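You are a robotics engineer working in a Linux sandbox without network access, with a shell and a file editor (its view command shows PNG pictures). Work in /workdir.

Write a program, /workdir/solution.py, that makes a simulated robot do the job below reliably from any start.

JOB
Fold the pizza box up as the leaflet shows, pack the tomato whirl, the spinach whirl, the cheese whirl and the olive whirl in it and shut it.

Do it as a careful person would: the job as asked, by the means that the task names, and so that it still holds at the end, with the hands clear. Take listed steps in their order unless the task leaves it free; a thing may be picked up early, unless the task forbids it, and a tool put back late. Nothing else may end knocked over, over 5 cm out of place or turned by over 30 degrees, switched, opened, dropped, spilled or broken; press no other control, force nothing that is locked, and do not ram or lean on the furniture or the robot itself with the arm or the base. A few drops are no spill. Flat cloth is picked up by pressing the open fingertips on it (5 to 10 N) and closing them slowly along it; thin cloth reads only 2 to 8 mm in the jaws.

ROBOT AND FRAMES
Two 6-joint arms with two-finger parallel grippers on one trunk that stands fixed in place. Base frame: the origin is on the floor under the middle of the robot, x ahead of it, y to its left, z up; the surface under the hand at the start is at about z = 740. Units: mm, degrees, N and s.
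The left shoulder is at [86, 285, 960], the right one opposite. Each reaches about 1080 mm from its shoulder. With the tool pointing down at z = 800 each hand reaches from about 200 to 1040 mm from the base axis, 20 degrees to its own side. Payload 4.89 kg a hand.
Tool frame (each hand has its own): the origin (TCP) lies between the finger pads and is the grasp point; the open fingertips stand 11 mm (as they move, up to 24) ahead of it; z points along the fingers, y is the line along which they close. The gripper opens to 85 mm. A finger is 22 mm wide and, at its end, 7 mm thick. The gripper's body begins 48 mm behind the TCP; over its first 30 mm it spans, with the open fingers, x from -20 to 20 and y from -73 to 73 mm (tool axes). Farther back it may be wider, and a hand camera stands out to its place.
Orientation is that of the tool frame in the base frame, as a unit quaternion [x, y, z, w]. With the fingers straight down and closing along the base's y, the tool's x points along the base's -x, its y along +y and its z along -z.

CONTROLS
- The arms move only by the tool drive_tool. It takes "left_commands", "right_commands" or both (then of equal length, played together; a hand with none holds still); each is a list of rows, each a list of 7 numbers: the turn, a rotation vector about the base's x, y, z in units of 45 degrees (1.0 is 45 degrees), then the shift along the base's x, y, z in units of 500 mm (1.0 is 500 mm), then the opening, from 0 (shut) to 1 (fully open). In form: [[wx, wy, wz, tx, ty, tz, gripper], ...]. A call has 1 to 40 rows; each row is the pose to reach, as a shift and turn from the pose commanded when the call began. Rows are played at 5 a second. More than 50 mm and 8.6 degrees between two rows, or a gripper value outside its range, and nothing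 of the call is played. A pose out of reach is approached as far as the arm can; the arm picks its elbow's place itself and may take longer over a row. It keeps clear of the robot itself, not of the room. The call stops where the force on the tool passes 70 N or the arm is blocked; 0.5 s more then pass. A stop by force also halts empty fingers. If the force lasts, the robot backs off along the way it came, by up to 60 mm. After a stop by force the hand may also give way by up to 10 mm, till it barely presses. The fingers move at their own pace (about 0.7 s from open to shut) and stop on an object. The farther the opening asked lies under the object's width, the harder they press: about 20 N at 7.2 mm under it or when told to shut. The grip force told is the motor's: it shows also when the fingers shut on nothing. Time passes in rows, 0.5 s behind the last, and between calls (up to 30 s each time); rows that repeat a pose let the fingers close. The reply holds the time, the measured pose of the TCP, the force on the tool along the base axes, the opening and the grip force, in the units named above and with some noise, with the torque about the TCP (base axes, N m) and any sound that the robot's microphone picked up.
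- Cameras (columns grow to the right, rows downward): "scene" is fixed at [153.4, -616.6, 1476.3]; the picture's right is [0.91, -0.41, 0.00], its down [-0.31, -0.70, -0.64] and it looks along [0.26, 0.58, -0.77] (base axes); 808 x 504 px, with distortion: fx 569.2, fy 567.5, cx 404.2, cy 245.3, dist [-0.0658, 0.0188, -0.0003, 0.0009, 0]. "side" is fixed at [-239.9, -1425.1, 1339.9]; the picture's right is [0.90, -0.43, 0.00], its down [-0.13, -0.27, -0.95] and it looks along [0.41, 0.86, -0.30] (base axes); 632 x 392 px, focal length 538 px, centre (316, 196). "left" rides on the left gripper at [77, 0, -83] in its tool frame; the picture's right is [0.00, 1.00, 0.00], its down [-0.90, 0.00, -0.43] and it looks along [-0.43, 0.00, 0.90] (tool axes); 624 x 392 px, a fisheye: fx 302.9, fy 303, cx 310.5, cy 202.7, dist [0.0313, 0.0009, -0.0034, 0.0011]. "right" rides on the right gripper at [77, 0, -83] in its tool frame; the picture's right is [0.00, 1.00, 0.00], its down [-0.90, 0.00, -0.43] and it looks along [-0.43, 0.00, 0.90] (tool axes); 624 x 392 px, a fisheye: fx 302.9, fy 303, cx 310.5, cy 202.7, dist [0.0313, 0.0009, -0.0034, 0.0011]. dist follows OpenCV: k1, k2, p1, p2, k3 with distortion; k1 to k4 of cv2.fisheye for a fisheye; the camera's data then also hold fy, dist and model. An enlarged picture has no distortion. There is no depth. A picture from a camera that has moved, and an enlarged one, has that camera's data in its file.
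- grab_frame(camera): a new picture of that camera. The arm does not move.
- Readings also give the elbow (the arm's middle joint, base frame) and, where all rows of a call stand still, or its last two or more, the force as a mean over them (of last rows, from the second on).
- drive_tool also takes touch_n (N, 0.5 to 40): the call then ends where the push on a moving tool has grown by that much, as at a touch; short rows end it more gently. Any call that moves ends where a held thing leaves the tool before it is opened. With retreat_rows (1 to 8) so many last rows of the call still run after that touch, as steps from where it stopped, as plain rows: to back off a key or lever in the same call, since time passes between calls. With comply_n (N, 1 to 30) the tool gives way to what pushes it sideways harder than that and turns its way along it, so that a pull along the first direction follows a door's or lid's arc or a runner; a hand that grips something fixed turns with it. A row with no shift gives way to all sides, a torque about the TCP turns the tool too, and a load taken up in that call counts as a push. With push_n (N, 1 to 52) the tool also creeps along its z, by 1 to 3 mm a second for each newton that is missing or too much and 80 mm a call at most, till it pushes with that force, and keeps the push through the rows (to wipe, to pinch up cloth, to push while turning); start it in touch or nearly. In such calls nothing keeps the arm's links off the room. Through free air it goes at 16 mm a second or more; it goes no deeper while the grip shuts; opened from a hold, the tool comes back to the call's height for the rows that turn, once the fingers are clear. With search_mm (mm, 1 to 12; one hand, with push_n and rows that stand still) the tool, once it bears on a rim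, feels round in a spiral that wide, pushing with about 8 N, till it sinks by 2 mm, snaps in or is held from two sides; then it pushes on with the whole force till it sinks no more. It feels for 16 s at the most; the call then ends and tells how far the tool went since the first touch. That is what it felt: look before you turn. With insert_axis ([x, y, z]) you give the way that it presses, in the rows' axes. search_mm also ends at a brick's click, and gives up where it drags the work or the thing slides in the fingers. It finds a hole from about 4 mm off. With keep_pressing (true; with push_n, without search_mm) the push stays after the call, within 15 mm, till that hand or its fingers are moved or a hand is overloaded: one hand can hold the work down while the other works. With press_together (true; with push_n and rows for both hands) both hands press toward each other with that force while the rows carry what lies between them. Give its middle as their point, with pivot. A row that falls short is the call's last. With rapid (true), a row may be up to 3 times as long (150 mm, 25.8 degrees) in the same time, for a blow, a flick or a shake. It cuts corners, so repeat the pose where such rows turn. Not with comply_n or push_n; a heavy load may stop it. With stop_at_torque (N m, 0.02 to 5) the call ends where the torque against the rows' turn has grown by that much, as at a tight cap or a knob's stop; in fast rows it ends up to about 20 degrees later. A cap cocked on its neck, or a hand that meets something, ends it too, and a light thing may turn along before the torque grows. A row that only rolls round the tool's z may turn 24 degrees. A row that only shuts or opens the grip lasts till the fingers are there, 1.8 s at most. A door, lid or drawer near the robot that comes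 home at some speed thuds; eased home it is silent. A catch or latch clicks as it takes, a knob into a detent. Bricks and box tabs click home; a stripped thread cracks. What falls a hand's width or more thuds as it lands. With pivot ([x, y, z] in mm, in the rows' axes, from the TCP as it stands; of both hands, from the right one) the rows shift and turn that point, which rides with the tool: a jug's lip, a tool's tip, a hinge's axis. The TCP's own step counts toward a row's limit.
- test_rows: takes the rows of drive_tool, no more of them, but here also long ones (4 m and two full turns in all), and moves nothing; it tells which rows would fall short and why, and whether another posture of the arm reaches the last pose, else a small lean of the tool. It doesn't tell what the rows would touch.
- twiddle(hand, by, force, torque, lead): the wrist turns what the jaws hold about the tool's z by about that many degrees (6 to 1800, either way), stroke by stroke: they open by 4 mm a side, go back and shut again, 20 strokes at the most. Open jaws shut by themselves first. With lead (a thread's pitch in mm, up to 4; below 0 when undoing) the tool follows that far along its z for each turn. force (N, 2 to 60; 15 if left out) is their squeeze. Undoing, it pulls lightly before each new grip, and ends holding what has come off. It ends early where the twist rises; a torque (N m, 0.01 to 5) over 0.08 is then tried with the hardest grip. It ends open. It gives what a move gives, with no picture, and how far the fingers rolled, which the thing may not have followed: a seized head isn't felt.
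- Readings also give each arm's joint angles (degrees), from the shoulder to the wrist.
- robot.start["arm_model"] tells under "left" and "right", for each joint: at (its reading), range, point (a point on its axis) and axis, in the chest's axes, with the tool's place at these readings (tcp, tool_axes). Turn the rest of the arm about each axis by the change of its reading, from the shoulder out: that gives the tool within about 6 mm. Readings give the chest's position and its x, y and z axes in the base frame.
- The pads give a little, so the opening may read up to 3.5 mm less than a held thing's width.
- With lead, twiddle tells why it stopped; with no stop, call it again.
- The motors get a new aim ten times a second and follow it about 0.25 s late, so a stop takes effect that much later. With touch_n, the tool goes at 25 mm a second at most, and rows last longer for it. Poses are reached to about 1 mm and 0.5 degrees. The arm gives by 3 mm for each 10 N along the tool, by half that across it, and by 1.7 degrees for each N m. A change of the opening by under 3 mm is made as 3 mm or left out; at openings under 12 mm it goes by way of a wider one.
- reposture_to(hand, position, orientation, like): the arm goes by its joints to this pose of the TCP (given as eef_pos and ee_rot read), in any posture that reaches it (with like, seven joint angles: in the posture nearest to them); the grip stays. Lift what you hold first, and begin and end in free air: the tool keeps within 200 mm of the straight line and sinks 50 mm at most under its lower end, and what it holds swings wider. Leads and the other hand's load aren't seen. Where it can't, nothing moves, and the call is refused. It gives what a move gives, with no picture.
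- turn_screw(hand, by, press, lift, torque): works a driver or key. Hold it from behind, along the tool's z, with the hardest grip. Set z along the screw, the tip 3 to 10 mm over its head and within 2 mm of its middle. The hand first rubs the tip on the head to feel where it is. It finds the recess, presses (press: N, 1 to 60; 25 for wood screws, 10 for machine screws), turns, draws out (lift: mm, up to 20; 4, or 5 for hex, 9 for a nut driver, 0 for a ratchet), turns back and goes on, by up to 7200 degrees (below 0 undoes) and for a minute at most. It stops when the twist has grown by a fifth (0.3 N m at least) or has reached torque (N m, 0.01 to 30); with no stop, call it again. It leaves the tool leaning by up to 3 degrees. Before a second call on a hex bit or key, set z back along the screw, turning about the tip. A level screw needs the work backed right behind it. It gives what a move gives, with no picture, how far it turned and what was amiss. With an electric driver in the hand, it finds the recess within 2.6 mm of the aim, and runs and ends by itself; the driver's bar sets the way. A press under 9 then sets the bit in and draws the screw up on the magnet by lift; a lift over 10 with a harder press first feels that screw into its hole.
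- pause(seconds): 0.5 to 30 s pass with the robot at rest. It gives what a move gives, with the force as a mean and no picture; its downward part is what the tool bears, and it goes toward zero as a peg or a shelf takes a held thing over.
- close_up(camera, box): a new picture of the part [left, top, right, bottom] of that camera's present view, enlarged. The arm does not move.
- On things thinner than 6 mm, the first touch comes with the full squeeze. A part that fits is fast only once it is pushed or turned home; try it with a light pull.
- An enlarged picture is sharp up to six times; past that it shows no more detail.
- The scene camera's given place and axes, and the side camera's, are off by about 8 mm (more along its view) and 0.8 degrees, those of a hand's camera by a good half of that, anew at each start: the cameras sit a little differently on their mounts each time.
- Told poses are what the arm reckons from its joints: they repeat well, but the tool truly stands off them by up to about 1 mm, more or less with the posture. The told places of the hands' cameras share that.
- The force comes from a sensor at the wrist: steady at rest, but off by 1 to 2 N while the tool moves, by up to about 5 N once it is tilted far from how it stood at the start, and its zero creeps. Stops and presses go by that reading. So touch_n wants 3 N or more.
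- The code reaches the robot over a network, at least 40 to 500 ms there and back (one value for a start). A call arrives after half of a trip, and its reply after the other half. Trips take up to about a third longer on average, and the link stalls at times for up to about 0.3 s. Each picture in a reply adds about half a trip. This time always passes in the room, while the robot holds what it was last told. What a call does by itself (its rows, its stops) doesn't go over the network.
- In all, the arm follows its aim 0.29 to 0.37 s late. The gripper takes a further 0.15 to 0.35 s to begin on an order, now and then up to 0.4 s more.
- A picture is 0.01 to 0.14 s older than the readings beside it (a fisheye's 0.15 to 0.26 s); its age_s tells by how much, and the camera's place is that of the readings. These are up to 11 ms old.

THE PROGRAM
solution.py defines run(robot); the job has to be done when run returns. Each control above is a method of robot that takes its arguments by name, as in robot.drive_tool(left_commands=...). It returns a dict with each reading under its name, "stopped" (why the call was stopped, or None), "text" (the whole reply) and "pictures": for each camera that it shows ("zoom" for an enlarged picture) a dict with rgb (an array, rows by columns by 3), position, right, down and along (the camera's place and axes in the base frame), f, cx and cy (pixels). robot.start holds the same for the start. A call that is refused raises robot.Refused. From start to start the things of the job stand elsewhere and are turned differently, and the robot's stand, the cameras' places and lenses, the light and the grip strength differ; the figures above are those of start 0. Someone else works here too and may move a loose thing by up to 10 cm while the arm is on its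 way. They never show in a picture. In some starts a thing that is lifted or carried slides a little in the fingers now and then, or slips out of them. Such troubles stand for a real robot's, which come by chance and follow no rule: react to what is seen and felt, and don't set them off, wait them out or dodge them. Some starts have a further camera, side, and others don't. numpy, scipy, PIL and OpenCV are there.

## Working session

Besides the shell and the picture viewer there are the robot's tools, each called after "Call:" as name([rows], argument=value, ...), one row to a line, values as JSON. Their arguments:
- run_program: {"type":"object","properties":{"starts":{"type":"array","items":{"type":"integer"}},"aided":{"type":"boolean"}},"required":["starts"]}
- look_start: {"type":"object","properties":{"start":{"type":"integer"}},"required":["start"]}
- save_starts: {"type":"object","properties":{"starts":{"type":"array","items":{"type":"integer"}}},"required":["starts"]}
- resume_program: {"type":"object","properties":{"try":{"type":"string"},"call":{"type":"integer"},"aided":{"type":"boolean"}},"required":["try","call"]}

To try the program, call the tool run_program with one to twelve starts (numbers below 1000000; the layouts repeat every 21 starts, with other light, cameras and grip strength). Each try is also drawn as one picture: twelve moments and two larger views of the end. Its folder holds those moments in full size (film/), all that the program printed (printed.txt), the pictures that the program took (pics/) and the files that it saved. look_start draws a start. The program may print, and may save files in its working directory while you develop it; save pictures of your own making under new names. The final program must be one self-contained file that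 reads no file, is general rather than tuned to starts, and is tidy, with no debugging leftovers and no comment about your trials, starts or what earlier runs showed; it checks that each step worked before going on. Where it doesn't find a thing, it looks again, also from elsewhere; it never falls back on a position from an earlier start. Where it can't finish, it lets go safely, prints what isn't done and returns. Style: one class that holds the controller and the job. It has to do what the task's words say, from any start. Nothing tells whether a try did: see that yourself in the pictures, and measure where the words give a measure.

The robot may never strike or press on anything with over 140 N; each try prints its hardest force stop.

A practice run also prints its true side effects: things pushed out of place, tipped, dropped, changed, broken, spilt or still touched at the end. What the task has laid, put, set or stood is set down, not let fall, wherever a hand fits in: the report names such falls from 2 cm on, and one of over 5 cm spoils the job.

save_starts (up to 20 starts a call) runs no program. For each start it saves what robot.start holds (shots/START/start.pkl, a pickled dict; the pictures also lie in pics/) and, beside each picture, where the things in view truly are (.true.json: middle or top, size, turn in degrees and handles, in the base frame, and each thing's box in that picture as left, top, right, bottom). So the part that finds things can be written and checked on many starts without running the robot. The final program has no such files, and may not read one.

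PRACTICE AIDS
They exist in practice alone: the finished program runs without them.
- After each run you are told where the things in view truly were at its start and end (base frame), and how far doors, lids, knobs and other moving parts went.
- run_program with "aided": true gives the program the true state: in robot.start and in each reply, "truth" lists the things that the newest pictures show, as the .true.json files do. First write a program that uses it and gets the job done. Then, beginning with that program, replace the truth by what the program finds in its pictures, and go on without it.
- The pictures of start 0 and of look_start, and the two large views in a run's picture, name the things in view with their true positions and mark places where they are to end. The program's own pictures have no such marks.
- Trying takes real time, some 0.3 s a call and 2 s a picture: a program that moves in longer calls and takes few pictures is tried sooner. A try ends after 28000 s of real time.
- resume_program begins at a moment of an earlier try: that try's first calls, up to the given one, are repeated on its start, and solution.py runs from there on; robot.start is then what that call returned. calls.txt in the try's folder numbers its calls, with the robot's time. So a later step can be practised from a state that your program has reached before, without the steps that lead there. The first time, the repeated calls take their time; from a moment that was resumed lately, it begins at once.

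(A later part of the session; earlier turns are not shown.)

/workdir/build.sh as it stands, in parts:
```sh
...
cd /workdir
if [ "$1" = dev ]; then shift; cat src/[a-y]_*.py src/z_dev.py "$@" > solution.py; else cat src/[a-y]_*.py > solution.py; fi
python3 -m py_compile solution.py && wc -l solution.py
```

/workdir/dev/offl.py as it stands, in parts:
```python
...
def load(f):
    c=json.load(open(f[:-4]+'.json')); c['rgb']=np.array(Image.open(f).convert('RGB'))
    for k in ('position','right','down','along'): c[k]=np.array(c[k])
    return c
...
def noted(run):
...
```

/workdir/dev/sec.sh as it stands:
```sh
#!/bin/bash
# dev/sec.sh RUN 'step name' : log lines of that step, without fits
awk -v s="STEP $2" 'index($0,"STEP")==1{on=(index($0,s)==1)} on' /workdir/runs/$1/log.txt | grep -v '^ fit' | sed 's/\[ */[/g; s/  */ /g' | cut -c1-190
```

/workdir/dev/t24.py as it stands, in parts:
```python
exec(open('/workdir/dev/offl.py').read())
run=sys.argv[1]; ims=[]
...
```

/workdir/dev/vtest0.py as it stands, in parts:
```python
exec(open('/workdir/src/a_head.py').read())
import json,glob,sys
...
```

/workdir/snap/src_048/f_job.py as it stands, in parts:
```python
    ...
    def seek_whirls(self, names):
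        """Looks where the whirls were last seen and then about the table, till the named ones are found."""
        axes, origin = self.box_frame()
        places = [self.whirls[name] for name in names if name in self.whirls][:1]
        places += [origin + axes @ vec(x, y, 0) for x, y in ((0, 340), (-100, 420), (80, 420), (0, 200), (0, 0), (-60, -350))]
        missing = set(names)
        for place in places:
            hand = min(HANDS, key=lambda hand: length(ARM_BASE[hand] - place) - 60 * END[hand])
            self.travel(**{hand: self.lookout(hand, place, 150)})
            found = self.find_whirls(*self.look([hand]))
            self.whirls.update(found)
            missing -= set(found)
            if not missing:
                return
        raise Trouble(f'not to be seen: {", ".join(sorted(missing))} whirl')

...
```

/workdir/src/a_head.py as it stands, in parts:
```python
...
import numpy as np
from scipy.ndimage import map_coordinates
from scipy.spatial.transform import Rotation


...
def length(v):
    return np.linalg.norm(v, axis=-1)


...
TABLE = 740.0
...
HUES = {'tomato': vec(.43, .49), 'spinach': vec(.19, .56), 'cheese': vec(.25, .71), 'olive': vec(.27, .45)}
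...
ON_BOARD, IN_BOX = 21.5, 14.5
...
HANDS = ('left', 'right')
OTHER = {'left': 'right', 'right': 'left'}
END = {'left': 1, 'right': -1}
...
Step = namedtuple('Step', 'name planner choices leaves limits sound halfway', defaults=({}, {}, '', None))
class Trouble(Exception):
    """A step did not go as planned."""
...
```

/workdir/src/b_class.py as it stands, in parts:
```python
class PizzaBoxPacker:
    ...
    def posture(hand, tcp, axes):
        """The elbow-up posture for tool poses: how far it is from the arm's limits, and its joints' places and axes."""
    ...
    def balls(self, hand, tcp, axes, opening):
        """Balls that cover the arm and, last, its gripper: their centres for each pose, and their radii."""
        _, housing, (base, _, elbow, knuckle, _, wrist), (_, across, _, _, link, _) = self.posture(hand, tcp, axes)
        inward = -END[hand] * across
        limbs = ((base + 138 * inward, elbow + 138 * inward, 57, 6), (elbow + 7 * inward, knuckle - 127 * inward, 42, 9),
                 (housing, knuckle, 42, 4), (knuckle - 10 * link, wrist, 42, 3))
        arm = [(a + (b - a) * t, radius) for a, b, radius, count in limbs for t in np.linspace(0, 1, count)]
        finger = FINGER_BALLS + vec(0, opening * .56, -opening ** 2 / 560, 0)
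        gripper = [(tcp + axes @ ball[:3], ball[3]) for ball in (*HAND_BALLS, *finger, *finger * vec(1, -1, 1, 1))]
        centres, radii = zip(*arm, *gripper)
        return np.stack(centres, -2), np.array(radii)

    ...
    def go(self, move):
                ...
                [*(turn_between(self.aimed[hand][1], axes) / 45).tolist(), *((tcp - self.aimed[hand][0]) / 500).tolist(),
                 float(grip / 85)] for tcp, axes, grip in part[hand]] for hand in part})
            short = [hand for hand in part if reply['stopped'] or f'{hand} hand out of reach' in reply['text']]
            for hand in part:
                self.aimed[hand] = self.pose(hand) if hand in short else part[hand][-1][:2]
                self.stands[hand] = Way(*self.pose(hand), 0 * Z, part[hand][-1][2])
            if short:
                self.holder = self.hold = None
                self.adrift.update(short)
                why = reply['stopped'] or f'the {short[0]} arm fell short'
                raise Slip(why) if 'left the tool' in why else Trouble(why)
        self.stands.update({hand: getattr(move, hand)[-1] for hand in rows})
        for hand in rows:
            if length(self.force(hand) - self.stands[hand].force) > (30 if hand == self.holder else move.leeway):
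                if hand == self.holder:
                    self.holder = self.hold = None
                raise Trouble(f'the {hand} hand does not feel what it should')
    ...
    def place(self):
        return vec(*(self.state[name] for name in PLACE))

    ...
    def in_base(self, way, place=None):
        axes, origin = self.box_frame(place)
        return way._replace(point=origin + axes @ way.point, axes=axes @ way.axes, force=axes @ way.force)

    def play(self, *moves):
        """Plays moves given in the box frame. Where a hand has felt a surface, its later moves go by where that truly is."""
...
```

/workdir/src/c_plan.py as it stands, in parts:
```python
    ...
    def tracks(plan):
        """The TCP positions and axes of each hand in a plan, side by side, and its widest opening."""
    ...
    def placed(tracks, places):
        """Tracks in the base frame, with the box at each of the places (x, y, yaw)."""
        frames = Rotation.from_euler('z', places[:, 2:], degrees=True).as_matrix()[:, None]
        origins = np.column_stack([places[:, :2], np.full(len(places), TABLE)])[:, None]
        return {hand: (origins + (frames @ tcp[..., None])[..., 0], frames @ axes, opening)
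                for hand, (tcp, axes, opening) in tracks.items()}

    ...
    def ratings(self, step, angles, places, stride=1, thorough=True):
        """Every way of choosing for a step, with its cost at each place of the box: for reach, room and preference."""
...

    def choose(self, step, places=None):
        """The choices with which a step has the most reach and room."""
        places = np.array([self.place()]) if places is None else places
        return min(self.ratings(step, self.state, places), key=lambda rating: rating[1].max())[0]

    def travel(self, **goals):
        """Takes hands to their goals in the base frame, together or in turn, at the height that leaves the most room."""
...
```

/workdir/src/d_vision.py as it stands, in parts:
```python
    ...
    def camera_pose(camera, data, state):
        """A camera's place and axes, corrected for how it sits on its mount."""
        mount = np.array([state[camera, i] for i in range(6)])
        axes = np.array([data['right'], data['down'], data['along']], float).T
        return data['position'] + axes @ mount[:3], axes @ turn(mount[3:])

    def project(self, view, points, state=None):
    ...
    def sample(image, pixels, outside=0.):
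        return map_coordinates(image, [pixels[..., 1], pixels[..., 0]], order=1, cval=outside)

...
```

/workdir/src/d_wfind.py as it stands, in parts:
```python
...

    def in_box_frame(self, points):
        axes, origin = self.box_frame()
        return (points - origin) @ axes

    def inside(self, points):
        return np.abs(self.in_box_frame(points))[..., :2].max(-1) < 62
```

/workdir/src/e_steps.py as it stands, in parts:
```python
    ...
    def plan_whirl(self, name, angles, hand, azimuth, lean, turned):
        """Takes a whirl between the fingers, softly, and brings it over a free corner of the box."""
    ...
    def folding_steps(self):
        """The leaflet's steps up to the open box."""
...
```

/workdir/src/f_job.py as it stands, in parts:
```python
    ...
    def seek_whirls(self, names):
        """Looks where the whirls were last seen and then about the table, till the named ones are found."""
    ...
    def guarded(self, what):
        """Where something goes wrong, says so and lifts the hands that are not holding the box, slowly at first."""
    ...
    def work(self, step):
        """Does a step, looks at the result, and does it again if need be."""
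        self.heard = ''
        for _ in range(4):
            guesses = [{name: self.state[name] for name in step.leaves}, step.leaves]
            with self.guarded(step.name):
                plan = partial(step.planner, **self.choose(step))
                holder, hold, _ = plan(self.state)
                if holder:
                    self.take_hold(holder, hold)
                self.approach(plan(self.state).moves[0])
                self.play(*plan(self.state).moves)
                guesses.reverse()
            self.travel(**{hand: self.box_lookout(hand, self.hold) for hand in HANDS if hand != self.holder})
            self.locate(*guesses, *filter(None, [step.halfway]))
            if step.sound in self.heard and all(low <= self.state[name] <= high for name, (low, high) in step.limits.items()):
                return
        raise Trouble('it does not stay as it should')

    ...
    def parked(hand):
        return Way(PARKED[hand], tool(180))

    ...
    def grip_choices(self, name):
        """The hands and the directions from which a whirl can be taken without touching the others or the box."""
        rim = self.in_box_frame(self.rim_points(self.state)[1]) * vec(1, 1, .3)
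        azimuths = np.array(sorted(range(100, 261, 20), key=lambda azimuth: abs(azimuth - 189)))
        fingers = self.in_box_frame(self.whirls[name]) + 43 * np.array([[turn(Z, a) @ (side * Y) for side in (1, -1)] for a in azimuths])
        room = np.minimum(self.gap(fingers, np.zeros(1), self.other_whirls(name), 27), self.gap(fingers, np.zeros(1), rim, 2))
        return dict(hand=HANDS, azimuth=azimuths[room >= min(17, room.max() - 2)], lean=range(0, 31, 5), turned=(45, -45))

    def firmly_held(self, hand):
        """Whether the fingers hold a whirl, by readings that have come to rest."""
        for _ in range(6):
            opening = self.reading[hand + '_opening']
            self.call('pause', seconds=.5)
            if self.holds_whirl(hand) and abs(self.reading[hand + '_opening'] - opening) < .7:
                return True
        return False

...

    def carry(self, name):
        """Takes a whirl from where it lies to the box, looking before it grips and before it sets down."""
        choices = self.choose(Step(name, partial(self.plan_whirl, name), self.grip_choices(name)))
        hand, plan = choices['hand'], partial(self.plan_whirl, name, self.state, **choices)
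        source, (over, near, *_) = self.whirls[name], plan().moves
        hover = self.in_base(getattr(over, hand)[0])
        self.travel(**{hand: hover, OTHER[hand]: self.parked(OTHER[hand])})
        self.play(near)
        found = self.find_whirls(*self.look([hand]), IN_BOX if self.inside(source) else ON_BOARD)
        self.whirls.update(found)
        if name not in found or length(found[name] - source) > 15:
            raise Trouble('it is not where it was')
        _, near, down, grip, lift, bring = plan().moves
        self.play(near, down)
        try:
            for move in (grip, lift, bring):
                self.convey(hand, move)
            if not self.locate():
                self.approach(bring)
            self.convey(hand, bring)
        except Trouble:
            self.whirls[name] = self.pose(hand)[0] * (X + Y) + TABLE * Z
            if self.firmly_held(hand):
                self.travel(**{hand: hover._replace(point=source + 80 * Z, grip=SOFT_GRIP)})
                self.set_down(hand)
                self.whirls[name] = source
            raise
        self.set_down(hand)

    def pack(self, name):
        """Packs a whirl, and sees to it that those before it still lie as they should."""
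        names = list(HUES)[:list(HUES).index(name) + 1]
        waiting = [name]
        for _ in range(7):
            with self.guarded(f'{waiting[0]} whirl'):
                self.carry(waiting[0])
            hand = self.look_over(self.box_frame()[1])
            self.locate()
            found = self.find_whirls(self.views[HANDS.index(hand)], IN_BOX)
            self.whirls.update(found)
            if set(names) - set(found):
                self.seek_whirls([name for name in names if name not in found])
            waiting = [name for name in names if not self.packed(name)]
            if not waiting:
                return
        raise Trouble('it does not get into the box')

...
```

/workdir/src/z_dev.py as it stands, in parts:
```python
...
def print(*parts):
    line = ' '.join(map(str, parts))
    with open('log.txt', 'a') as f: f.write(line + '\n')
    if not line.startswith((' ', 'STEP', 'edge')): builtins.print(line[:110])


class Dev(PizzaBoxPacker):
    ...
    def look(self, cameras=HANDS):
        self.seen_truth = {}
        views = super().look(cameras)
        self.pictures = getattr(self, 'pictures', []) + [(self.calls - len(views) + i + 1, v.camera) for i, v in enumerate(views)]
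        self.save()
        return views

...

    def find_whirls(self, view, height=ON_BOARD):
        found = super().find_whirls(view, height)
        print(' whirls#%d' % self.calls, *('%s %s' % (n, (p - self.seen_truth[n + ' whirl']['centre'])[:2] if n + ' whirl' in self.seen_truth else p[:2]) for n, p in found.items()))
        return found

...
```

View /workdir/m.png

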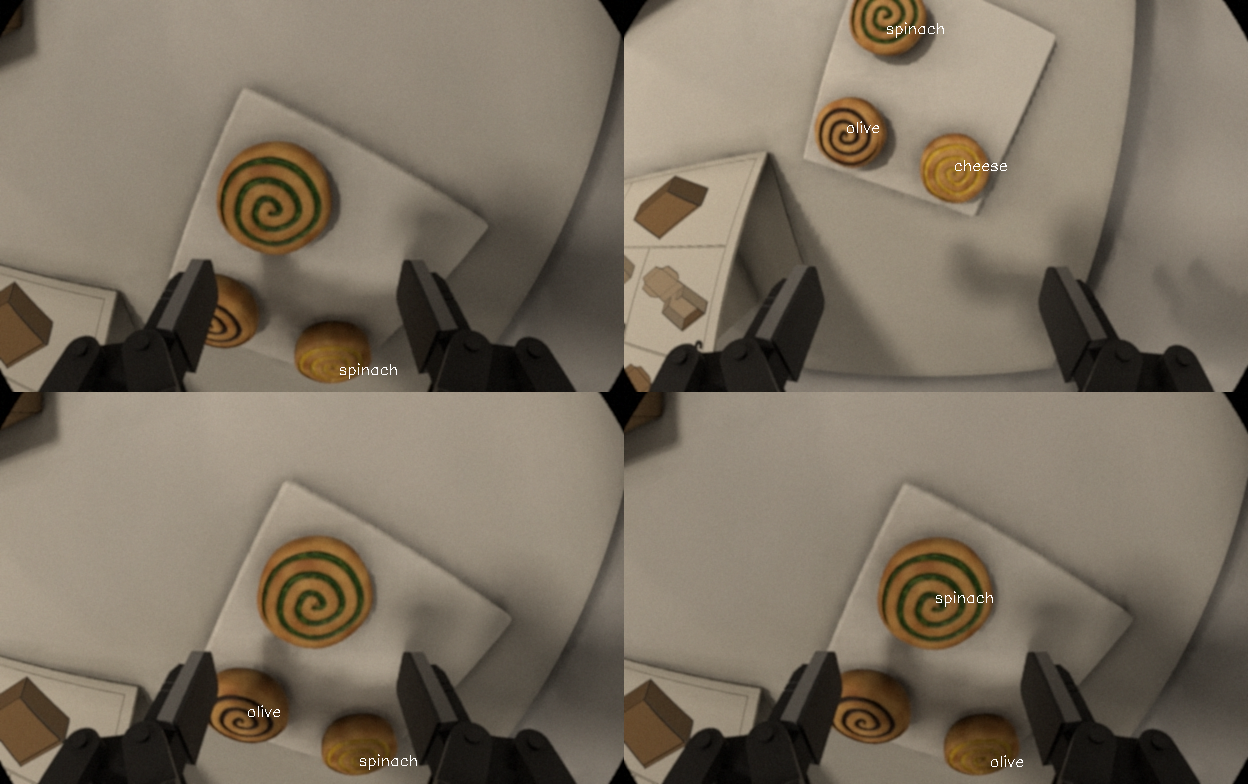

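```bash
cd /workdir; python3 - <<'E'
p='src/d_wfind.py'; s=open(p).read()
a=s.index("    def find_whirls"); b=s.index("    def in_box_frame")
new='''    def find_whirls(self, view):
        """The whirls in a picture, by name: round, more orange than what lies about them, and of their filling's hue."""
        pitch, steps = 1.5, np.arange(-220, 221)
        camera = self.camera_pose(view.camera, view.data, self.state)[0]
        points = camera * (X + Y) + TABLE * Z + pitch * (steps[:, None, None] * X + steps[:, None] * Y)
        slant = length((points - camera)[..., :2]) / (camera[2] - TABLE)
        height = np.where(self.inside(points, 85), IN_BOX, ON_BOARD)[..., None]
        low, middle, top = (self.project(view, points + (height + rise) * Z) for rise in (-7, 0, 7))
        radius = pitch * np.hypot(*np.mgrid[-26:27, -26:27])

        def mean(image, inner, outer):
            ring = (inner <= radius) & (radius <= outer)
            return cv2.filter2D(image.astype(np.float32), -1, ring / ring.sum())

        dough = np.log(view.rgb[..., 0]) + 2 * np.clip(view.tint, 0, .7)
        dough = np.min([cv2.morphologyEx(self.sample(dough, pixels), cv2.MORPH_CLOSE, np.ones((3, 3)))
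                        for pixels in (low, top)], 0)
        in_sight = ((mean(self.sample(view.seen, middle), 0, 24) > .8) & (mean(self.sample(view.seen, top), 0, 16) > .95)
                    & (mean(dough > 0, 0, 33) > .98) & (slant < np.where(self.inside(points), .9, 1.4)))
        orange = mean(self.sample(view.tint, middle) > .52, 0, 24) > .75
        contrast = (mean(dough, 21, 25) - mean(dough, 29, 33)) * orange * in_sight
        colours = np.stack([self.sample(view.rgb[..., i], top, 4.) for i in range(3)], -1)
        logs = np.log(colours)
        richness = logs[..., 0] - logs[..., 2] + length(logs - cv2.GaussianBlur(logs, (0, 0), 3))
        centres, misfits = [], np.zeros((0, len(HUES)))
        while contrast.max() > .2:
            centre = points[np.unravel_index(contrast.argmax(), contrast.shape)]
            distance = length(points - centre)
            hue = -np.diff(np.log(colours[distance < 16].mean(0)))
            if np.median(richness[distance < 16]) > .77 and (contrast.max() > .55 or self.inside(centre)):
                centres.append(centre)
                misfits = np.vstack([misfits, [length(hue - known) for known in HUES.values()]])
            contrast[distance < 48] = 0
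        self.dbg = centres, misfits
        return {list(HUES)[kind]: centres[index] for index, kind in zip(*linear_sum_assignment(misfits))
                if misfits[index, kind] < min(.15, misfits[index].min() + .03)}

'''
s=s[:a]+new+s[b:]
s=s.replace('''    def inside(self, points):
        return np.abs(self.in_box_frame(points))[..., :2].max(-1) < 62''','''    def inside(self, points, within=62):
        return np.abs(self.in_box_frame(points))[..., :2].max(-1) < within''')
open(p,'w').write(s)
p='src/a_head.py'; s=open(p).read()
s=s.replace("from scipy.ndimage import map_coordinates\n","from scipy.ndimage import map_coordinates\nfrom scipy.optimize import linear_sum_assignment\n"); open(p,'w').write(s)
p='src/f_job.py'; s=open(p).read()
s=s.replace("self.find_whirls(*self.look([hand]), IN_BOX if self.inside(source) else ON_BOARD)","self.find_whirls(*self.look([hand]))").replace("self.find_whirls(self.views[HANDS.index(hand)], IN_BOX)","self.find_whirls(self.views[HANDS.index(hand)])"); open(p,'w').write(s)
p='src/z_dev.py'; s=open(p).read()
s=s.replace("def find_whirls(self, view, height=ON_BOARD):","def find_whirls(self, view):").replace("super().find_whirls(view, height)","super().find_whirls(view)"); open(p,'w').write(s)
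E
cat > dev/t25.py <<'E'
exec(open('/workdir/dev/offl.py').read())
import re
from multiprocessing import Pool
def one(run):
    out=[]
    log=open(f'/workdir/runs/{run}/log.txt').read()
    calls={int(c) for c in re.findall(r'whirls#(\d+)',log)}
    for call,j,views,T in noted(run):
        if call not in calls: continue
        for v in views():
            hand=v.camera
            if j.reading[hand+'_opening']<70: continue
            f=j.find_whirls(v); cam=v.data['position']
            true={n:np.array(T[n+' whirl']['centre'],float) for n in HUES if n+' whirl' in T}
            for c,m in zip(*j.dbg):
                near=min(true,key=lambda n:length((true[n]-c)[:2])) if true else None
                e=length((true[near]-c)[:2]) if near else 999
                named=[n for n in f if f[n] is c]
                k=list(HUES).index(near) if near else 0
                out.append((run,call,near,named[0] if named else None,e,m[k],np.delete(m,k).min(),length((c-cam)[:2])/(cam[2]-TABLE),cam[2]-TABLE,bool(j.inside(c))))
            for n in true:
                if n not in f and length((true[n]-cam)[:2])/(cam[2]-TABLE)<.7:
                    u=j.project(v,true[n])
                    if 50<u[0]<574 and 50<u[1]<342: out.append((run,call,n,'MISSED',0,0,0,length((true[n]-cam)[:2])/(cam[2]-TABLE),cam[2]-TABLE,bool(j.inside(true[n]))))
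    return out
runs=[os.path.basename(r) for p in sys.argv[1:] for r in sorted(glob.glob(f'/workdir/runs/{p}*'))]
with Pool(6) as P: R=sum(P.map(one,runs),[])
print(len(R))
for r in R:
    if r[2]!=r[3] or r[4]>5 or r[6]-r[5]<.04: print(*[round(x,2) if isinstance(x,float) else x for x in r])
g=[r for r in R if r[2]==r[3]]
for n in HUES:
    a=np.array([r[4:7] for r in g if r[2]==n]); print(n,len(a),'err',a[:,0].mean().round(1),a[:,0].max().round(1),'own %.3f %.3f'%(a[:,1].mean(),a[:,1].max()),'other %.3f %.3f'%(a[:,2].mean(),a[:,2].min()))
E
nproc; time python3 dev/t25.py 054 057 059
```

```text
2
454
054_start15 11 spinach spinach 10.12 0.04 0.12 0.15 257.6 False
054_start15 226 spinach spinach 20.59 0.09 0.09 1.16 257.8 False
054_start15 243 spinach spinach 20.7 0.09 0.09 1.15 257.1 False
054_start15 245 olive olive 5.32 0.01 0.14 0.69 205.7 False
054_start19 272 tomato tomato 5.66 0.02 0.16 0.98 257.2 False
054_start19 290 tomato tomato 10.15 0.02 0.15 0.83 257.4 False
054_start19 292 tomato tomato 5.34 0.03 0.14 0.36 205.5 False
054_start19 329 cheese cheese 19.75 0.08 0.13 1.19 256.8 False
054_start19 338 cheese cheese 6.53 0.02 0.16 1.05 257.2 False
054_start19 347 cheese cheese 11.62 0.01 0.17 0.87 257.0 False
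054_start19 384 olive olive 13.03 0.03 0.13 0.95 257.3 False
054_start19 386 olive olive 5.39 0.01 0.13 0.37 205.2 False
057_start221 11 olive olive 3.29 0.09 0.12 1.07 218.4 False
059_start11 243 olive olive 9.53 0.03 0.14 1.05 160.5 False
059_start18 248 cheese cheese 11.59 0.01 0.16 0.15 147.7 False
059_start18 268 cheese None 13.99 0.16 0.04 0.53 147.7 False
059_start2 248 cheese None 15.04 0.14 0.05 0.88 161.7 False
059_start4 246 spinach spinach 7.81 0.01 0.15 0.37 139.2 False
059_start4 263 spinach spinach 5.37 0.02 0.13 1.26 256.6 False
059_start5 280 spinach spinach 5.23 0.03 0.14 0.47 257.6 False
059_start5 283 spinach spinach 6.28 0.02 0.15 0.44 161.4 False
059_start8 299 olive olive 8.67 0.02 0.14 0.08 161.6 False
tomato 113 err 2.0 10.2 own 0.032 0.137 other 0.180 0.125
spinach 114 err 2.3 20.7 own 0.025 0.092 other 0.134 0.086
cheese 109 err 1.8 19.7 own 0.036 0.123 other 0.190 0.134
olive 116 err 1.9 13.0 own 0.020 0.087 other 0.135 0.106
real	0m35.923s
user	1m7.537s
sys	0m2.629s
```

```bash
cd /workdir; grep -l 'would meet' runs/*/log.txt runs/*/printed.txt | tr '\n' ' '; grep -h -o 'row [0-9]*: [a-z ]*' runs/0[4-6]*/log.txt runs/0[4-6]*/printed.txt | sed 's/row [0-9]*: //' | sort | uniq -c; cat > dev/t26.py <<'E'
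exec(open('/workdir/dev/offl.py').read())
for call,j,views,T in noted('059_start0'):
    if call in (188,): break
j.wall=(Y,578)
steps={s.name:s for s in j.folding_steps()}; st=steps['near wing']
print(j.place())
for ch,r in j.ratings(st,j.state,np.array([j.place()])):
    tr=j.placed(j.tracks(st.planner(j.state,**ch)),np.array([j.place()]))
    (a,ra),(b,rb)=[j.balls(h,*tr[h]) for h in HANDS]
    d=np.linalg.norm(a[0][:,:,None]-b[0][:,None],axis=-1)-ra[:,None]-rb
    i=np.unravel_index(d.argmin(),d.shape); arm=d[:,:22,:22]; k=np.unravel_index(arm.argmin(),arm.shape)
    print(ch,r.round(1),'gap %.0f'%d.min(),[int(x) for x in i],'arm-arm %.0f'%arm.min(),[int(x) for x in k],'arm-hand %.0f %.0f'%(d[:,:22,22:].min(),d[:,22:,:22].min()),'slack',*['%.0f'%j.posture(h,*tr[h][:2]).slack.min() for h in HANDS])
    if ch==dict(hand='left',lean=0,swing=0): print('   ',d.min((1,2))[:12].round(0))
E
python3 dev/t26.py
```

```text
runs/059_start0/log.txt runs/035_start5/printed.txt runs/037_start5/printed.txt runs/048_start0/printed.txt runs/049_start0/printed.txt       1 joint 
      8 the arm would meet the other arm
      3 the arm would meet the robot
[407.5 -82.2  -7.9]
{'hand': 'right', 'lean': 0, 'swing': 0} [347.6] gap 34 [3, 27, 27] arm-arm 77 [3, 21, 21] arm-hand 76 73 slack 238 -72
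{'hand': 'right', 'lean': 0, 'swing': 30} [351.8] gap 16 [3, 23, 24] arm-arm 56 [3, 21, 21] arm-hand 55 54 slack 251 -72
{'hand': 'right', 'lean': 0, 'swing': 60} [423.8] gap -2 [3, 23, 24] arm-arm 26 [3, 21, 21] arm-hand 25 25 slack 242 -72
{'hand': 'right', 'lean': 15, 'swing': 0} [706.6] gap 51 [3, 23, 24] arm-arm 131 [3, 21, 21] arm-hand 99 122 slack 238 -115
{'hand': 'right', 'lean': 15, 'swing': 30} [708.6] gap 27 [3, 23, 24] arm-arm 113 [3, 21, 21] arm-hand 80 107 slack 251 -115
{'hand': 'right', 'lean': 15, 'swing': 60} [730.5] gap 8 [3, 23, 24] arm-arm 77 [3, 21, 20] arm-hand 50 78 slack 242 -115
{'hand': 'right', 'lean': 30, 'swing': 0} [946.1] gap 56 [3, 36, 36] arm-arm 139 [5, 5, 5] arm-hand 131 164 slack 238 -138
{'hand': 'right', 'lean': 30, 'swing': 30} [948.1] gap 36 [0, 23, 36] arm-arm 125 [5, 5, 5] arm-hand 113 140 slack 251 -138
{'hand': 'right', 'lean': 30, 'swing': 60} [950.1] gap 20 [0, 23, 36] arm-arm 106 [13, 21, 0] arm-hand 83 103 slack 242 -138
{'hand': 'left', 'lean': 0, 'swing': 0} [5.3] gap 22 [5, 31, 1] arm-arm 24 [38, 21, 2] arm-hand 72 22 slack 158 20
    [32. 32. 33. 32. 33. 22. 23. 27. 27. 27. 27. 27.]
{'hand': 'left', 'lean': 0, 'swing': 30} [111.8] gap 12 [6, 30, 19] arm-arm 14 [6, 21, 19] arm-hand 53 12 slack 158 -25
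{'hand': 'left', 'lean': 0, 'swing': 60} [287.] gap -3 [3, 24, 22] arm-arm 5 [38, 21, 2] arm-hand 24 2 slack 158 -48
{'hand': 'left', 'lean': 15, 'swing': 0} [7.3] gap 30 [38, 23, 0] arm-arm 59 [5, 21, 1] arm-hand 121 30 slack 212 20
{'hand': 'left', 'lean': 15, 'swing': 30} [105.3] gap 26 [3, 24, 22] arm-arm 57 [38, 21, 2] arm-hand 106 29 slack 212 -25
{'hand': 'left', 'lean': 15, 'swing': 60} [234.1] gap 8 [3, 24, 22] arm-arm 48 [38, 21, 2] arm-hand 80 25 slack 212 -48
{'hand': 'left', 'lean': 30, 'swing': 0} [9.3] gap 46 [38, 23, 0] arm-arm 110 [6, 21, 0] arm-hand 172 46 slack 270 20
{'hand': 'left', 'lean': 30, 'swing': 30} [107.3] gap 35 [0, 32, 22] arm-arm 110 [6, 21, 0] arm-hand 162 45 slack 270 -25
{'hand': 'left', 'lean': 30, 'swing': 60} [212.9] gap 20 [0, 32, 22] arm-arm 108 [38, 21, 2] arm-hand 140 50 slack 270 -48
```

```bash
cd /workdir; python3 - <<'E'
def sub(p,old,new):
    s=open(p).read(); assert old in s,(p,old); open(p,'w').write(s.replace(old,new))
sub('src/d_wfind.py',"        self.dbg = centres, misfits\n","")
sub('src/b_class.py',"elbow + 138 * inward, 57, 6)","elbow + 138 * inward, 72, 6)")
sub('src/b_class.py',"self.adrift.update(short)","self.adrift.update(part)")
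sub('src/c_plan.py','''    def choose(self, step, places=None):
        """The choices with which a step has the most reach and room."""
        places = np.array([self.place()]) if places is None else places
        return min(self.ratings(step, self.state, places), key=lambda rating: rating[1].max())[0]
''','''    def choose(self, step, places=None, failed=()):
        """The choices with which a step has the most reach and room, less gladly those that have failed."""
        ratings = self.ratings(step, self.state, np.array([self.place()]) if places is None else places)
        return min(ratings, key=lambda rating: rating[1].max() + 8 * failed.count(rating[0]))[0]
''')
sub('src/z_dev.py','''    def choose(self, step, places=None):
        choices = super().choose(step, places)''','''    def choose(self, step, places=None, failed=()):
        choices = super().choose(step, places, failed)''')
sub('src/f_job.py','''        self.heard = ''
        for _ in range(4):
            guesses = [{name: self.state[name] for name in step.leaves}, step.leaves]
            with self.guarded(step.name):
                plan = partial(step.planner, **self.choose(step))
''','''        self.heard, failed = '', []
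        for _ in range(5):
            guesses = [{name: self.state[name] for name in step.leaves}, step.leaves]
            failed.append(self.choose(step, failed=failed))
            with self.guarded(step.name):
                plan = partial(step.planner, **failed[-1])
''')
sub('src/f_job.py','''                guesses.reverse()
''','''                guesses.reverse()
                failed.pop()
''')
s=open('src/f_job.py').read()
a=s.index("    def carry(self, name):"); b=s.index("        self.play(near, down)")
s=s[:a]+'''    def close_in(self, name):
        """Brings a hand close over a whirl, following it by sight; returns the choices for taking it."""
        for _ in range(3):
            choices = self.choose(Step(name, partial(self.plan_whirl, name), self.grip_choices(name)))
            hand, source = choices['hand'], self.whirls[name]
            over, near, *_ = self.plan_whirl(name, self.state, **choices).moves
            self.travel(**{hand: self.in_base(getattr(over, hand)[0]), OTHER[hand]: self.parked(OTHER[hand])})
            self.play(near)
            found = self.find_whirls(*self.look([hand]))
            self.whirls.update(found)
            if name not in found:
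                self.seek_whirls([name])
            elif length(found[name] - source) < 15:
                return choices
        raise Trouble('it does not stay where it is seen')

    def carry(self, name):
        """Takes a whirl to the box, looking before it sets it down. If that cannot be done, puts it back."""
        choices = self.close_in(name)
        hand, source = choices['hand'], self.whirls[name]
        over, near, down, grip, lift, bring = self.plan_whirl(name, self.state, **choices).moves
        hover = self.in_base(getattr(over, hand)[0])
'''+s[b:]
open('src/f_job.py','w').write(s)
E
cat dev/t12.py; time python3 dev/t12.py 2>&1 | cut -c1-200
```

```text
exec(open('/workdir/dev/offl.py').read())
EDGES=[280,280,580,530,380,380,480,530,580,480,480,530,580,580,480,680,580,530,630,580,530]
ENDS=[570,545,675,545,555,555,580,705,640,570,500,705,590,675,590,570,550,540,575,540,580]
def setup(s):
    j,st=shot(s); T=truth(s); b=T['pizza box']
    j.state.update(x=b['centre'][0],y=b['centre'][1],yaw=b['yaw']%360-180); j.table_edge=(-45 if s in (7,11) else 0,EDGES[s])
    j.whirls={n:vec(*T[n+' whirl']['centre'][:2],TABLE) for n in HUES}; j.wall=j.wall_limit(j.table_edge[0],ENDS[s])
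    return j
def report(j,step,places):
    c=j.choose(step,places); tr=j.placed(j.tracks(step.planner(j.state,**c)),places)
    P={h:j.posture(h,*tr[h][:2]) for h in tr}
    r=min(p.slack.min() for p in P.values()); w=min((j.wall[1]-42-p.housing@j.wall[0]).min() for p in P.values())
    g=j.gap(*j.balls('left',*tr['left']),*j.balls('right',*tr['right'])).min() if len(tr)==2 else 99
    bad=r<20 or (g<15 and step.name!='inner wall') or g<0 or w<12
    return bad,c,'%s(%s)r%.0f/g%.0f/w%.0f'%(step.name,','.join(str(v)[:3] for v in c.values()),r,g,w)
def one(s):
    j=setup(s); t=time.time(); steps=j.folding_steps()+j.closing_steps(); p0=j.place(); p=j.best_place(steps); t=time.time()-t; o=[]
    bad,c,txt=report(j,Step('drag', j.plan_drag, dict(across=(-30, 10, 50), left_swing=(0, 30, 60), right_swing=(0, 30))),np.linspace(p0,p,7))
    if bad: o.append(txt)
    j.state.update(zip(PLACE,p))
    gapw=j.gap(j.rim_points(j.state)[0],np.zeros(1),np.array(list(j.whirls.values())),0)
    for step in steps:
        if step.name=='wings in':
            for n,spot in zip(HUES,SPOTS):
                bad,c,txt=report(j,Step(n,partial(j.plan_whirl,n),j.grip_choices(n)),p[None])
                if bad or c['lean']>10 or c['hand']=='right': o.append(txt)
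                axes,origin=j.box_frame(); j.whirls[n]=origin+axes@spot
        bad,c,txt=report(j,step,p[None])
        if bad: o.append(txt)
        j.state.update(step.leaves)
    return ' '.join(map(str,(s,p0,p,'w%.0f %.1fs'%(gapw,t),*o)))
if __name__=='__main__':
    from multiprocessing import Pool
    for l in Pool(4).map(one,list(map(int,sys.argv[1:])) or range(21)): print(l)
0 [422. -52. -10.] [405. -67.   0.] w90 11.7s
1 [536. -57.   6.] [405. -27.   0.] w103 12.3s
2 [733.  12.  12.] [705.  12.   0.] w114 11.7s
3 [777. -61.  -2.] [655. -61.   0.] w169 10.6s cheese(lef,220,15,45)r137/g99/w16
4 [592.  -2.  16.] [505.  88.   0.] w115 12.2s tomato(lef,220,25,45)r263/g99/w21 cheese(lef,220,15,45)r248/g99/w23
5 [621. -59.  -4.] [505. -59.   0.] w159 10.0s cheese(lef,200,15,45)r248/g99/w17
6 [736. -52.  10.] [605. -67.   0.] w103 11.3s
7 [ 703. -394.  -25.] [ 575.2 -287.4  -33. ] w107 11.9s inner wall(nea,0)r11/g1/w97 tomato(rig,180,10,45)r25/g99/w299 spinach(rig,180,15,45)r25/g99/w249 cheese(rig,180,0,45)r81/g99/w370 olive(rig,180,
8 [749. 106.  -4.] [705.  76.   0.] w195 9.7s tomato(lef,240,25,45)r155/g99/w19 spinach(lef,220,25,45)r213/g99/w18
9 [653. -74.  33.] [605. -44.   0.] w135 11.5s
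10 [784. -76.  -2.] [605. -91.   0.] w101 11.2s
11 [ 622. -404.  -49.] [ 561.5 -301.1  -33. ] w100 11.6s inner wall(nea,0)r11/g1/w113 tomato(rig,180,0,45)r97/g99/w371 spinach(rig,180,0,45)r29/g99/w338 cheese(rig,180,0,45)r38/g99/w284 olive(rig,180,
12 [721. -32.  25.] [675. -32.   0.] w119 10.9s
13 [784.  66.   2.] [705.  66.   0.] w101 9.6s
14 [681. -12. -29.] [605. -27.   0.] w97 9.0s
15 [842. -36.  -2.] [760. -51.  -8.] w88 10.0s
16 [759.   5.   5.] [705.   5.   0.] w125 8.6s
17 [837. -73. -42.] [ 655. -133.    0.] w102 5.7s
18 [809.  62. -14.] [725.  62.  -4.] w99 7.9s
19 [761.  21. -19.] [705.   6.   0.] w114 6.3s olive(lef,220,15,45)r174/g99/w18
20 [801.  52. -13.] [655. -38.   0.] w130 8.1s
real	1m21.617s
user	2m39.239s
sys	0m1.483s
```

```bash
cd /workdir; cat > dev/steps.sh <<'E'
#!/bin/bash
# repeated steps and lowest fit per run
for r in /workdir/runs/$1*; do echo -n "$(basename $r): "; grep '^STEP' $r/log.txt | sed 's/^STEP //; s/ #.*//' | uniq -c | awk '$1>1{$1=$1"x"; printf "%s; ", $0}'; echo -n " low fits: "; grep '^ fit' $r/log.txt | awk '{split($1,a,"#"); if($2>m[a[2]]) m[a[2]]=$2} END{for(k in m) if(m[k]<.78) printf "#%s=%s ",k,m[k]}'; echo; done
E
chmod +x dev/steps.sh; dev/steps.sh 059; for s in 0 4 11 19; do dev/sec.sh 059_start$s 'back wall' | grep -v ' l \[' | cut -c1-110 | tail -9; done
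```

```text
059_start0: 2x drag; 2x back wall raised; 4x near wing;  low fits: 
059_start11: 2x drag; 2x far side; 2x back wall raised;  low fits: 
059_start18: 2x drag; 2x inner wall; 2x back wall raised; 2x olive; 2x wings in;  low fits: 
059_start19: 2x drag; 2x inner wall; 2x back wall raised;  low fits: 
059_start2: 2x drag; 2x inner wall; 2x back wall raised; 7x olive;  low fits: 
059_start4: 2x drag; 2x back wall raised; 3x flap; 4x spinach;  low fits: 
059_start5: 2x drag; 2x far side; 2x back wall raised; 2x spinach;  low fits: 
059_start8: 2x near side; 2x inner wall; 2x back wall raised; 2x spinach;  low fits: 
 #147 r [0.5 -0.4 -0.3] [-0.2 -0.5 -0.5] fw=89 bw=9 lid=-3 nfe=90 [-2.9 0.7 3.1]
STEP back wall raised #150 flank=far lean=0 swing=0 t308
 #152 r [0.5 0.2 -0. ] [-2.1 -0.3 8.2] bw=2 [-0.4 0.5 -0.3]
 #153 r [0.3 -0.3 -0.4] [8.9 -2.5 0.8] bw=7 [-0.8 0.3 0. ]
 #154 r [0.9 0.1 -0.5] [10.4 -1.2 -0.5] bw=48 lid=9 [-3.6 2.4 3. ]
 #155 r [0.8 0.1 -0.9] [-0.2 -0.2 -0.3] fw=89 bw=12 lid=-2 nfe=90 [-3.7 1.9 3.2]
STEP back wall up #158 flank=far lean=0 swing=0 t325
 #161 r [1.2 -0.4 -0.7] [0.2 -5.8 -0.9] o0.0 g15.7 bw=84 lid=12 fw=25 [-1.6 -0.3 -0.2]
 #162 r [1.1 0.7 -0.7] [-0.3 -0.1 0.1] o0.0 g16.0 fw=89 wt=90 bw=34 lid=-0 fw=10 [-1.6 -0.3 -0.2]
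 #151 r [-0.2 0. -0.4] [0.4 -0.1 0.3] fw=89 bw=9 lid=-3 nfe=90 [0.4 0.3 -2.7]
STEP back wall raised #154 flank=near lean=0 swing=0 t329
 #156 r [0.4 -0.5 0.6] [0.6 -1.1 8.6] bw=2 [0.2 0.9 -0.2]
 #157 r [1.7 -0.3 0.3] [-7.3 -1.1 0.4] bw=7 [0.5 0.7 -0.2]
 #158 r [0.2 -0.3 -1. ] [-11.1 -0.7 -1.8] bw=49 lid=8 [4.2 2.3 -4.1]
 #159 r [0.5 -0. -1. ] [0.6 -0. -0.2] fw=89 bw=12 lid=-2 nfe=90 [4.5 2.3 -4.2]
STEP back wall up #162 flank=near lean=0 swing=0 t347
 #165 r [0.1 -0.9 -0.7] [-0.7 -4. -0.1] o0.0 g15.5 bw=83 lid=12 nw=28 [0.6 -0. 0. ]
 #166 r [0.4 -0.2 -0.1] [0.6 0.2 0.2] o0.0 g15.7 fw=89 wt=90 bw=33 lid=-0 nw=12 [0.3 -0.1 -0.1]
 #146 r [0.2 0.5 -0. ] [-0. -1.1 -1. ] fw=89 bw=9 lid=-3 nfe=90 [-3.1 2. 3.4]
STEP back wall raised #149 flank=far lean=0 swing=0 t348
 #151 r [-0.7 0.3 0.1] [-2. -1.7 7. ] bw=3 [-0.7 1.2 0.3]
 #152 r [-1. 0.1 -0.5] [7.8 -1.1 1.2] bw=8 [-1.4 1.5 0.8]
 #153 r [0.2 0.7 -1.2] [9.9 -2.6 -1.2] bw=50 lid=8 [-3.9 5.6 4.4]
 #154 r [-0.3 0.5 -0.5] [-0.1 -1. -0.5] fw=89 bw=12 lid=-2 nfe=90 [-4.3 5.2 4.7]
STEP back wall up #157 flank=far lean=0 swing=0 t367
 #160 r [0.8 -0.1 -0.2] [2.6 -4.1 0.7] o0.0 g18.6 bw=82 lid=13 fw=31 [-1.9 1.1 0.5]
 #161 r [-0.2 0.5 -0.9] [0.1 -0.9 0.1] o0.0 g19.0 fw=89 wt=90 bw=33 lid=-0 fw=14 [-1.6 0.9 0.6]
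 #167 r [0.4 -0.1 -0.9] [-0.3 -0. 0. ] fw=89 bw=9 lid=-3 nfe=90 [1.4 -0.7 -3.2]
STEP back wall raised #170 flank=near lean=0 swing=0 t367
 #172 r [-0. -0.2 0.1] [-0.7 -2.5 7. ] bw=3 [0.1 -0.1 -0.6]
 #173 r [2.2 -0.3 -0. ] [-6.5 -2.4 -0.9] bw=8 [0.1 -0.3 -0.6]
 #174 r [-0.3 0.6 -1.1] [-11.4 -0.9 -1.8] bw=49 lid=9 [3.9 1. -4. ]
 #175 r [0.2 0.2 -0.5] [-0.1 0.5 -0.7] fw=89 bw=12 lid=-2 nfe=90 [4.3 0.7 -4.1]
STEP back wall up #178 flank=near lean=0 swing=0 t385
 #181 r [0. -0.7 -0.9] [0.2 -4.1 -1. ] o0.0 g19.0 bw=83 lid=12 nw=27 [0.3 -0.2 0. ]
 #182 r [0. 0.1 -0.7] [-0.2 1.3 0.7] o0.0 g19.9 fw=89 wt=89 bw=33 lid=-0 nw=12 [0.1 -0.5 -0.2]
```

```bash
cd /workdir; show(){ awk -v s="STEP $2" 'index($0,"STEP")==1{on=(index($0,s)==1)} on' runs/$1/log.txt | sed 's/\[ */[/g; s/  */ /g; s/ [fn][sb]e*=[-0-9/?]*//g' | cut -c1-175; }; show 059_start18 'inner wall' | tail -n +6; echo; show 059_start4 'inner wall' | tail -n +6; echo;  dev/sec.sh 059_start8 'near side'; grep -A12 'STEP near side' runs/059_start8/log.txt | grep fit | cut -c1-150
```

```text
 fit#121 0.94 [727.5 59.7 -4.7] err [-0.5 -0.7 -0.1] fw=42/? wt=0/1 iw=0/1 ffe=83/86 nfe=83/86 t262
 #123 l [0.1 -0.2 -0.1] [0.4 -0.3 3.7] fw=80 wt=81 iw=15 ffe=89 nfe=89 [-0.5 -0.7 -0.1]
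 #124 r [-0.5 -0.1 -2.3] [-0.5 -0.4 -0.6] wt=87 iw=11 [-0.5 -1.3 -0.3]
 #125 l [0.7 -0.4 -1. ] [-1.1 0.2 5. ] [-0.5 -1.9 -0.1]
 #126 l [1.1 -0.7 0. ] [-1.6 3.8 15.2] r [-0.9 1.3 0.1] [0.8 -1.4 4.2] fw=88 wt=96 iw=42 [-0.5 -1.9 -0.1]
 #127 l [2. -0.5 0.8] [-0.4 20.9 26.8] r [-0.5 1.4 6.3] [-1.4 -22. -3.2] fw=90 wt=69 iw=105 [-0.5 -2.7 0.6]
 #128 l [1.9 -0.5 0.8] [1. 23.9 38.5] r [-0.4 2. 8. ] [-0.7 -23. 9.4] [-0.5 -2.7 0.6]
 #129 l [2. 0.6 0.9] [2. 2.3 36.1] r [0.5 0.3 0.2] [0.8 0.2 -1.8] wt=72 iw=102 [-0.5 -2.7 0.6]
 #130 l [1.9 0.8 1.1] [0.9 5.9 39.8] [-0.5 -2.7 0.6]
 #131 l [0.4 -0. 0.1] [0.1 0.4 -0.8] r [0.3 0.2 -0.6] [-0. 0.1 -2.1] [0.5 -2.5 0.4]
 fit#134 0.97 [726.9 62.1 -5.2] err [-0.1 -0.3 0.1] fw=88/89 wt=91/72 iw=90/102 ffe=86/90 nfe=86/90 t296
STEP inner wall #134 flank=far swing=0 t296
 fit#137 0.96 [726.8 61.8 -5.3] err [-0.2 -0.4 -0.2] fw=88/89 wt=91/72 iw=90/102 ffe=86/90 nfe=86/90 t300
 #138 r [0. 0.3 -0. ] [0.5 -0.1 -1.7] [-0.2 -0.4 -0.2]
 #139 r [-0.1 0.3 0.1] [0.8 -0.1 -1.5] [-0.2 -0.4 -0.2]
 #140 r [-1.5 -0.3 -0.2] [-2.7 -1.4 47.6] [-0.2 -0.6 -0.1]
 fit#142 0.89 [726.7 62. -5.3] err [-0.3 -0.4 -0. ] fw=88/89 wt=91/72 iw=90/102 ffe=84/90 nfe=84/90 t306
 #144 l [0.5 -1.2 -0.9] [1.7 1.4 17.1] fw=90 wt=61 ffe=94 nfe=94 [-0.5 -0.2 -0.4]
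 #145 r [-1. 0.5 -2.9] [-0.1 -0. -1.7] [-0.5 -0.2 -0.4]
 #146 l [0.4 -1.4 -1.6] [-1.2 3.3 12.7] r [-1.2 1.7 -1.7] [1.3 -2.4 1.6] iw=82 [-0.5 -0.2 -0.4]
 #147 l [0.9 0.5 -1.8] [1.3 23.8 19.2] r [0.2 0.5 -0.3] [-0.4 -24.7 -12.5] wt=69 iw=110 ffe=91 nfe=91 [-0.7 -0.6 -0.2]
 >> heard: click, click
 #148 l [0.9 0.3 -0.7] [-1.5 26.9 36.8] r [0.1 1.3 1.3] [1. -24.1 -0.7] wt=80 iw=100 [-0.5 -0.6 -0.2]
 #149 l [1. 0.2 -0.7] [-0.2 2.5 34.4] r [-0.5 0.3 0.7] [0.3 -0.1 -2.3] iw=98 [-0.5 -0.4 -0.2]
 #150 l [0.9 0.2 -0.6] [-0.9 6. 37.8] wt=89 iw=90 [-0.5 -0.4 -0.2]
 #151 l [0.4 0.1 -0.5] [0.1 0. -0.7] r [-0.1 0.8 -0.2] [0.1 0. -2.3] [-0.1 0. -0.4]
 fit#154 0.97 [726.5 61.7 -5.2] err [-0.3 -0.3 -0.2] fw=88/89 wt=92/90 iw=90/90 ffe=86/90 nfe=86/90 t336

 fit#125 0.93 [505.2 85.1 1. ] err [-0.1 -0.3 -0.1] fw=42/? wt=0/1 iw=0/1 ffe=84/87 nfe=84/86 t267
 #127 l [-0.2 -0.1 -1.2] [1.3 -1.7 2.8] fw=80 wt=83 iw=14 ffe=89 nfe=89 [-0.2 -0.3 -0.1]
 #128 r [0.1 -0.2 -2.6] [1.3 0.6 2.1] wt=88 iw=11 [-0.4 -0.5 -0.1]
 #129 l [-0.2 -0.8 -1.2] [0.2 -0.3 1.2] [-0.4 -0.5 -0.1]
 #130 l [-0.3 -0.6 -0.8] [0.3 6. 10.5] r [-0.2 1.1 0.3] [1.3 -2. 8.4] fw=88 wt=96 iw=44 [-0.4 -0.5 -0.1]
 #131 l [-0.3 -0.3 -0.6] [0.2 21.8 23.4] r [-0.1 1.4 5.1] [-2.6 -23.2 -0.4] wt=72 iw=108 [0.6 -0.3 0.6]
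 >> heard: click, click
 #132 l [-0. -0.8 -0.6] [1.8 25.5 36.3] r [-0. 1.8 5.3] [-2.8 -24.2 10.6] wt=87 iw=94 [0.6 -0.3 0.6]
 #133 l [0. -0.2 -0.6] [1.7 2. 33. ] r [-0.2 -0.3 -0.4] [0.5 0.5 -0.4] iw=91 [0.6 -0.3 0.6]
 #134 l [-0. -0.6 -0.8] [1.8 1.7 35.1] [0.6 -0.3 0.6]
 #135 l [-0.4 -0.5 -0.4] [0.2 -0.6 0.3] r [0.2 0.1 -0.8] [0.2 0.3 -0.4] [0.8 -0.3 0.6]
 fit#138 0.97 [503.2 85.5 0.5] err [-1.1 0.2 0.1] fw=89/89 wt=91/90 iw=90/89 ffe=84/90 nfe=84/90 t299

STEP near side #36 hand=right lean=0 swing=0 t92
 #40 l [-0.3 0.1 -0. ] [0.6 -0.1 1.2] [0.9 1.7 0.2]
 #41 l [-0.3 0.1 -0.4] [0.5 0.2 0.8] [0.9 1.7 0.2]
 #42 l [-2.4 0.2 0.2] [-2.5 -1.2 48.1] [0.9 1.7 0.2]
 #46 r [-1.2 -0.3 0.3] [-0.7 1.4 6.2] [1.3 1.5 0.1]
 #47 r [0.6 0.1 1. ] [-16.5 0.1 0. ] [1.1 1.5 -0.1]
 #49 r [0.1 -0.2 -2.3] [-0.5 0.1 0. ] [1.1 1.1 -0.3]
 #50 r [-0.2 -0.5 -0.1] [-0.5 0.1 -0.7] [1.1 1.1 -0.3]
STEP near side #53 hand=right lean=0 swing=0 t135
 #55 r [-0.1 -0.1 0.6] [0.5 -0.2 7.2] [1. 1.5 -0.2]
 #56 r [1.1 0.4 -0.1] [-17.5 0. 0.1] [1. 1.5 -0.2]
 #58 r [-1. 0.4 1.6] [-6.1 -0.5 9.1] ns=147 nfe=-30 nbe=-30 [0.4 1.7 -0.5]
 #59 r [-0.3 0.3 -0.6] [-0.2 -0.3 -0.6] ns=86 nfe=-13 nbe=-13 [0.2 1.7 -0.5]
 fit#39 0.97 [714.5  68.1  -0.9] err [0.9 1.7 0.2] fs=88/86 ffe=-12/-12 fbe=-11/? t98
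 fit#44 0.94 [714.9  67.9  -0.9] err [1.3 1.5 0.1] fs=88/86 ffe=-10/-12 fbe=-11/? t105
 fit#53 0.95 [714.8  68.3  -0.9] err [ 1.   1.5 -0.2] fs=88/86 ffe=-10/-12 fbe=-11/? nbe=-5/? t135
 fit#62 0.93 [714.6  68.3  -0.4] err [-0.   1.7 -0.1] fs=87/86 ffe=-12/-12 fbe=-11/? ns=87/86 nfe=-13/-13 nbe=-13/-13 t165
 fit#69 0.94 [714.5  68.5  -0.3] err [-0.   1.6  0.2] fs=86/86 ffe=-13/-12 fbe=91/96 ns=88/86 nfe=-12/-13 nbe=-13/-13 t185
```

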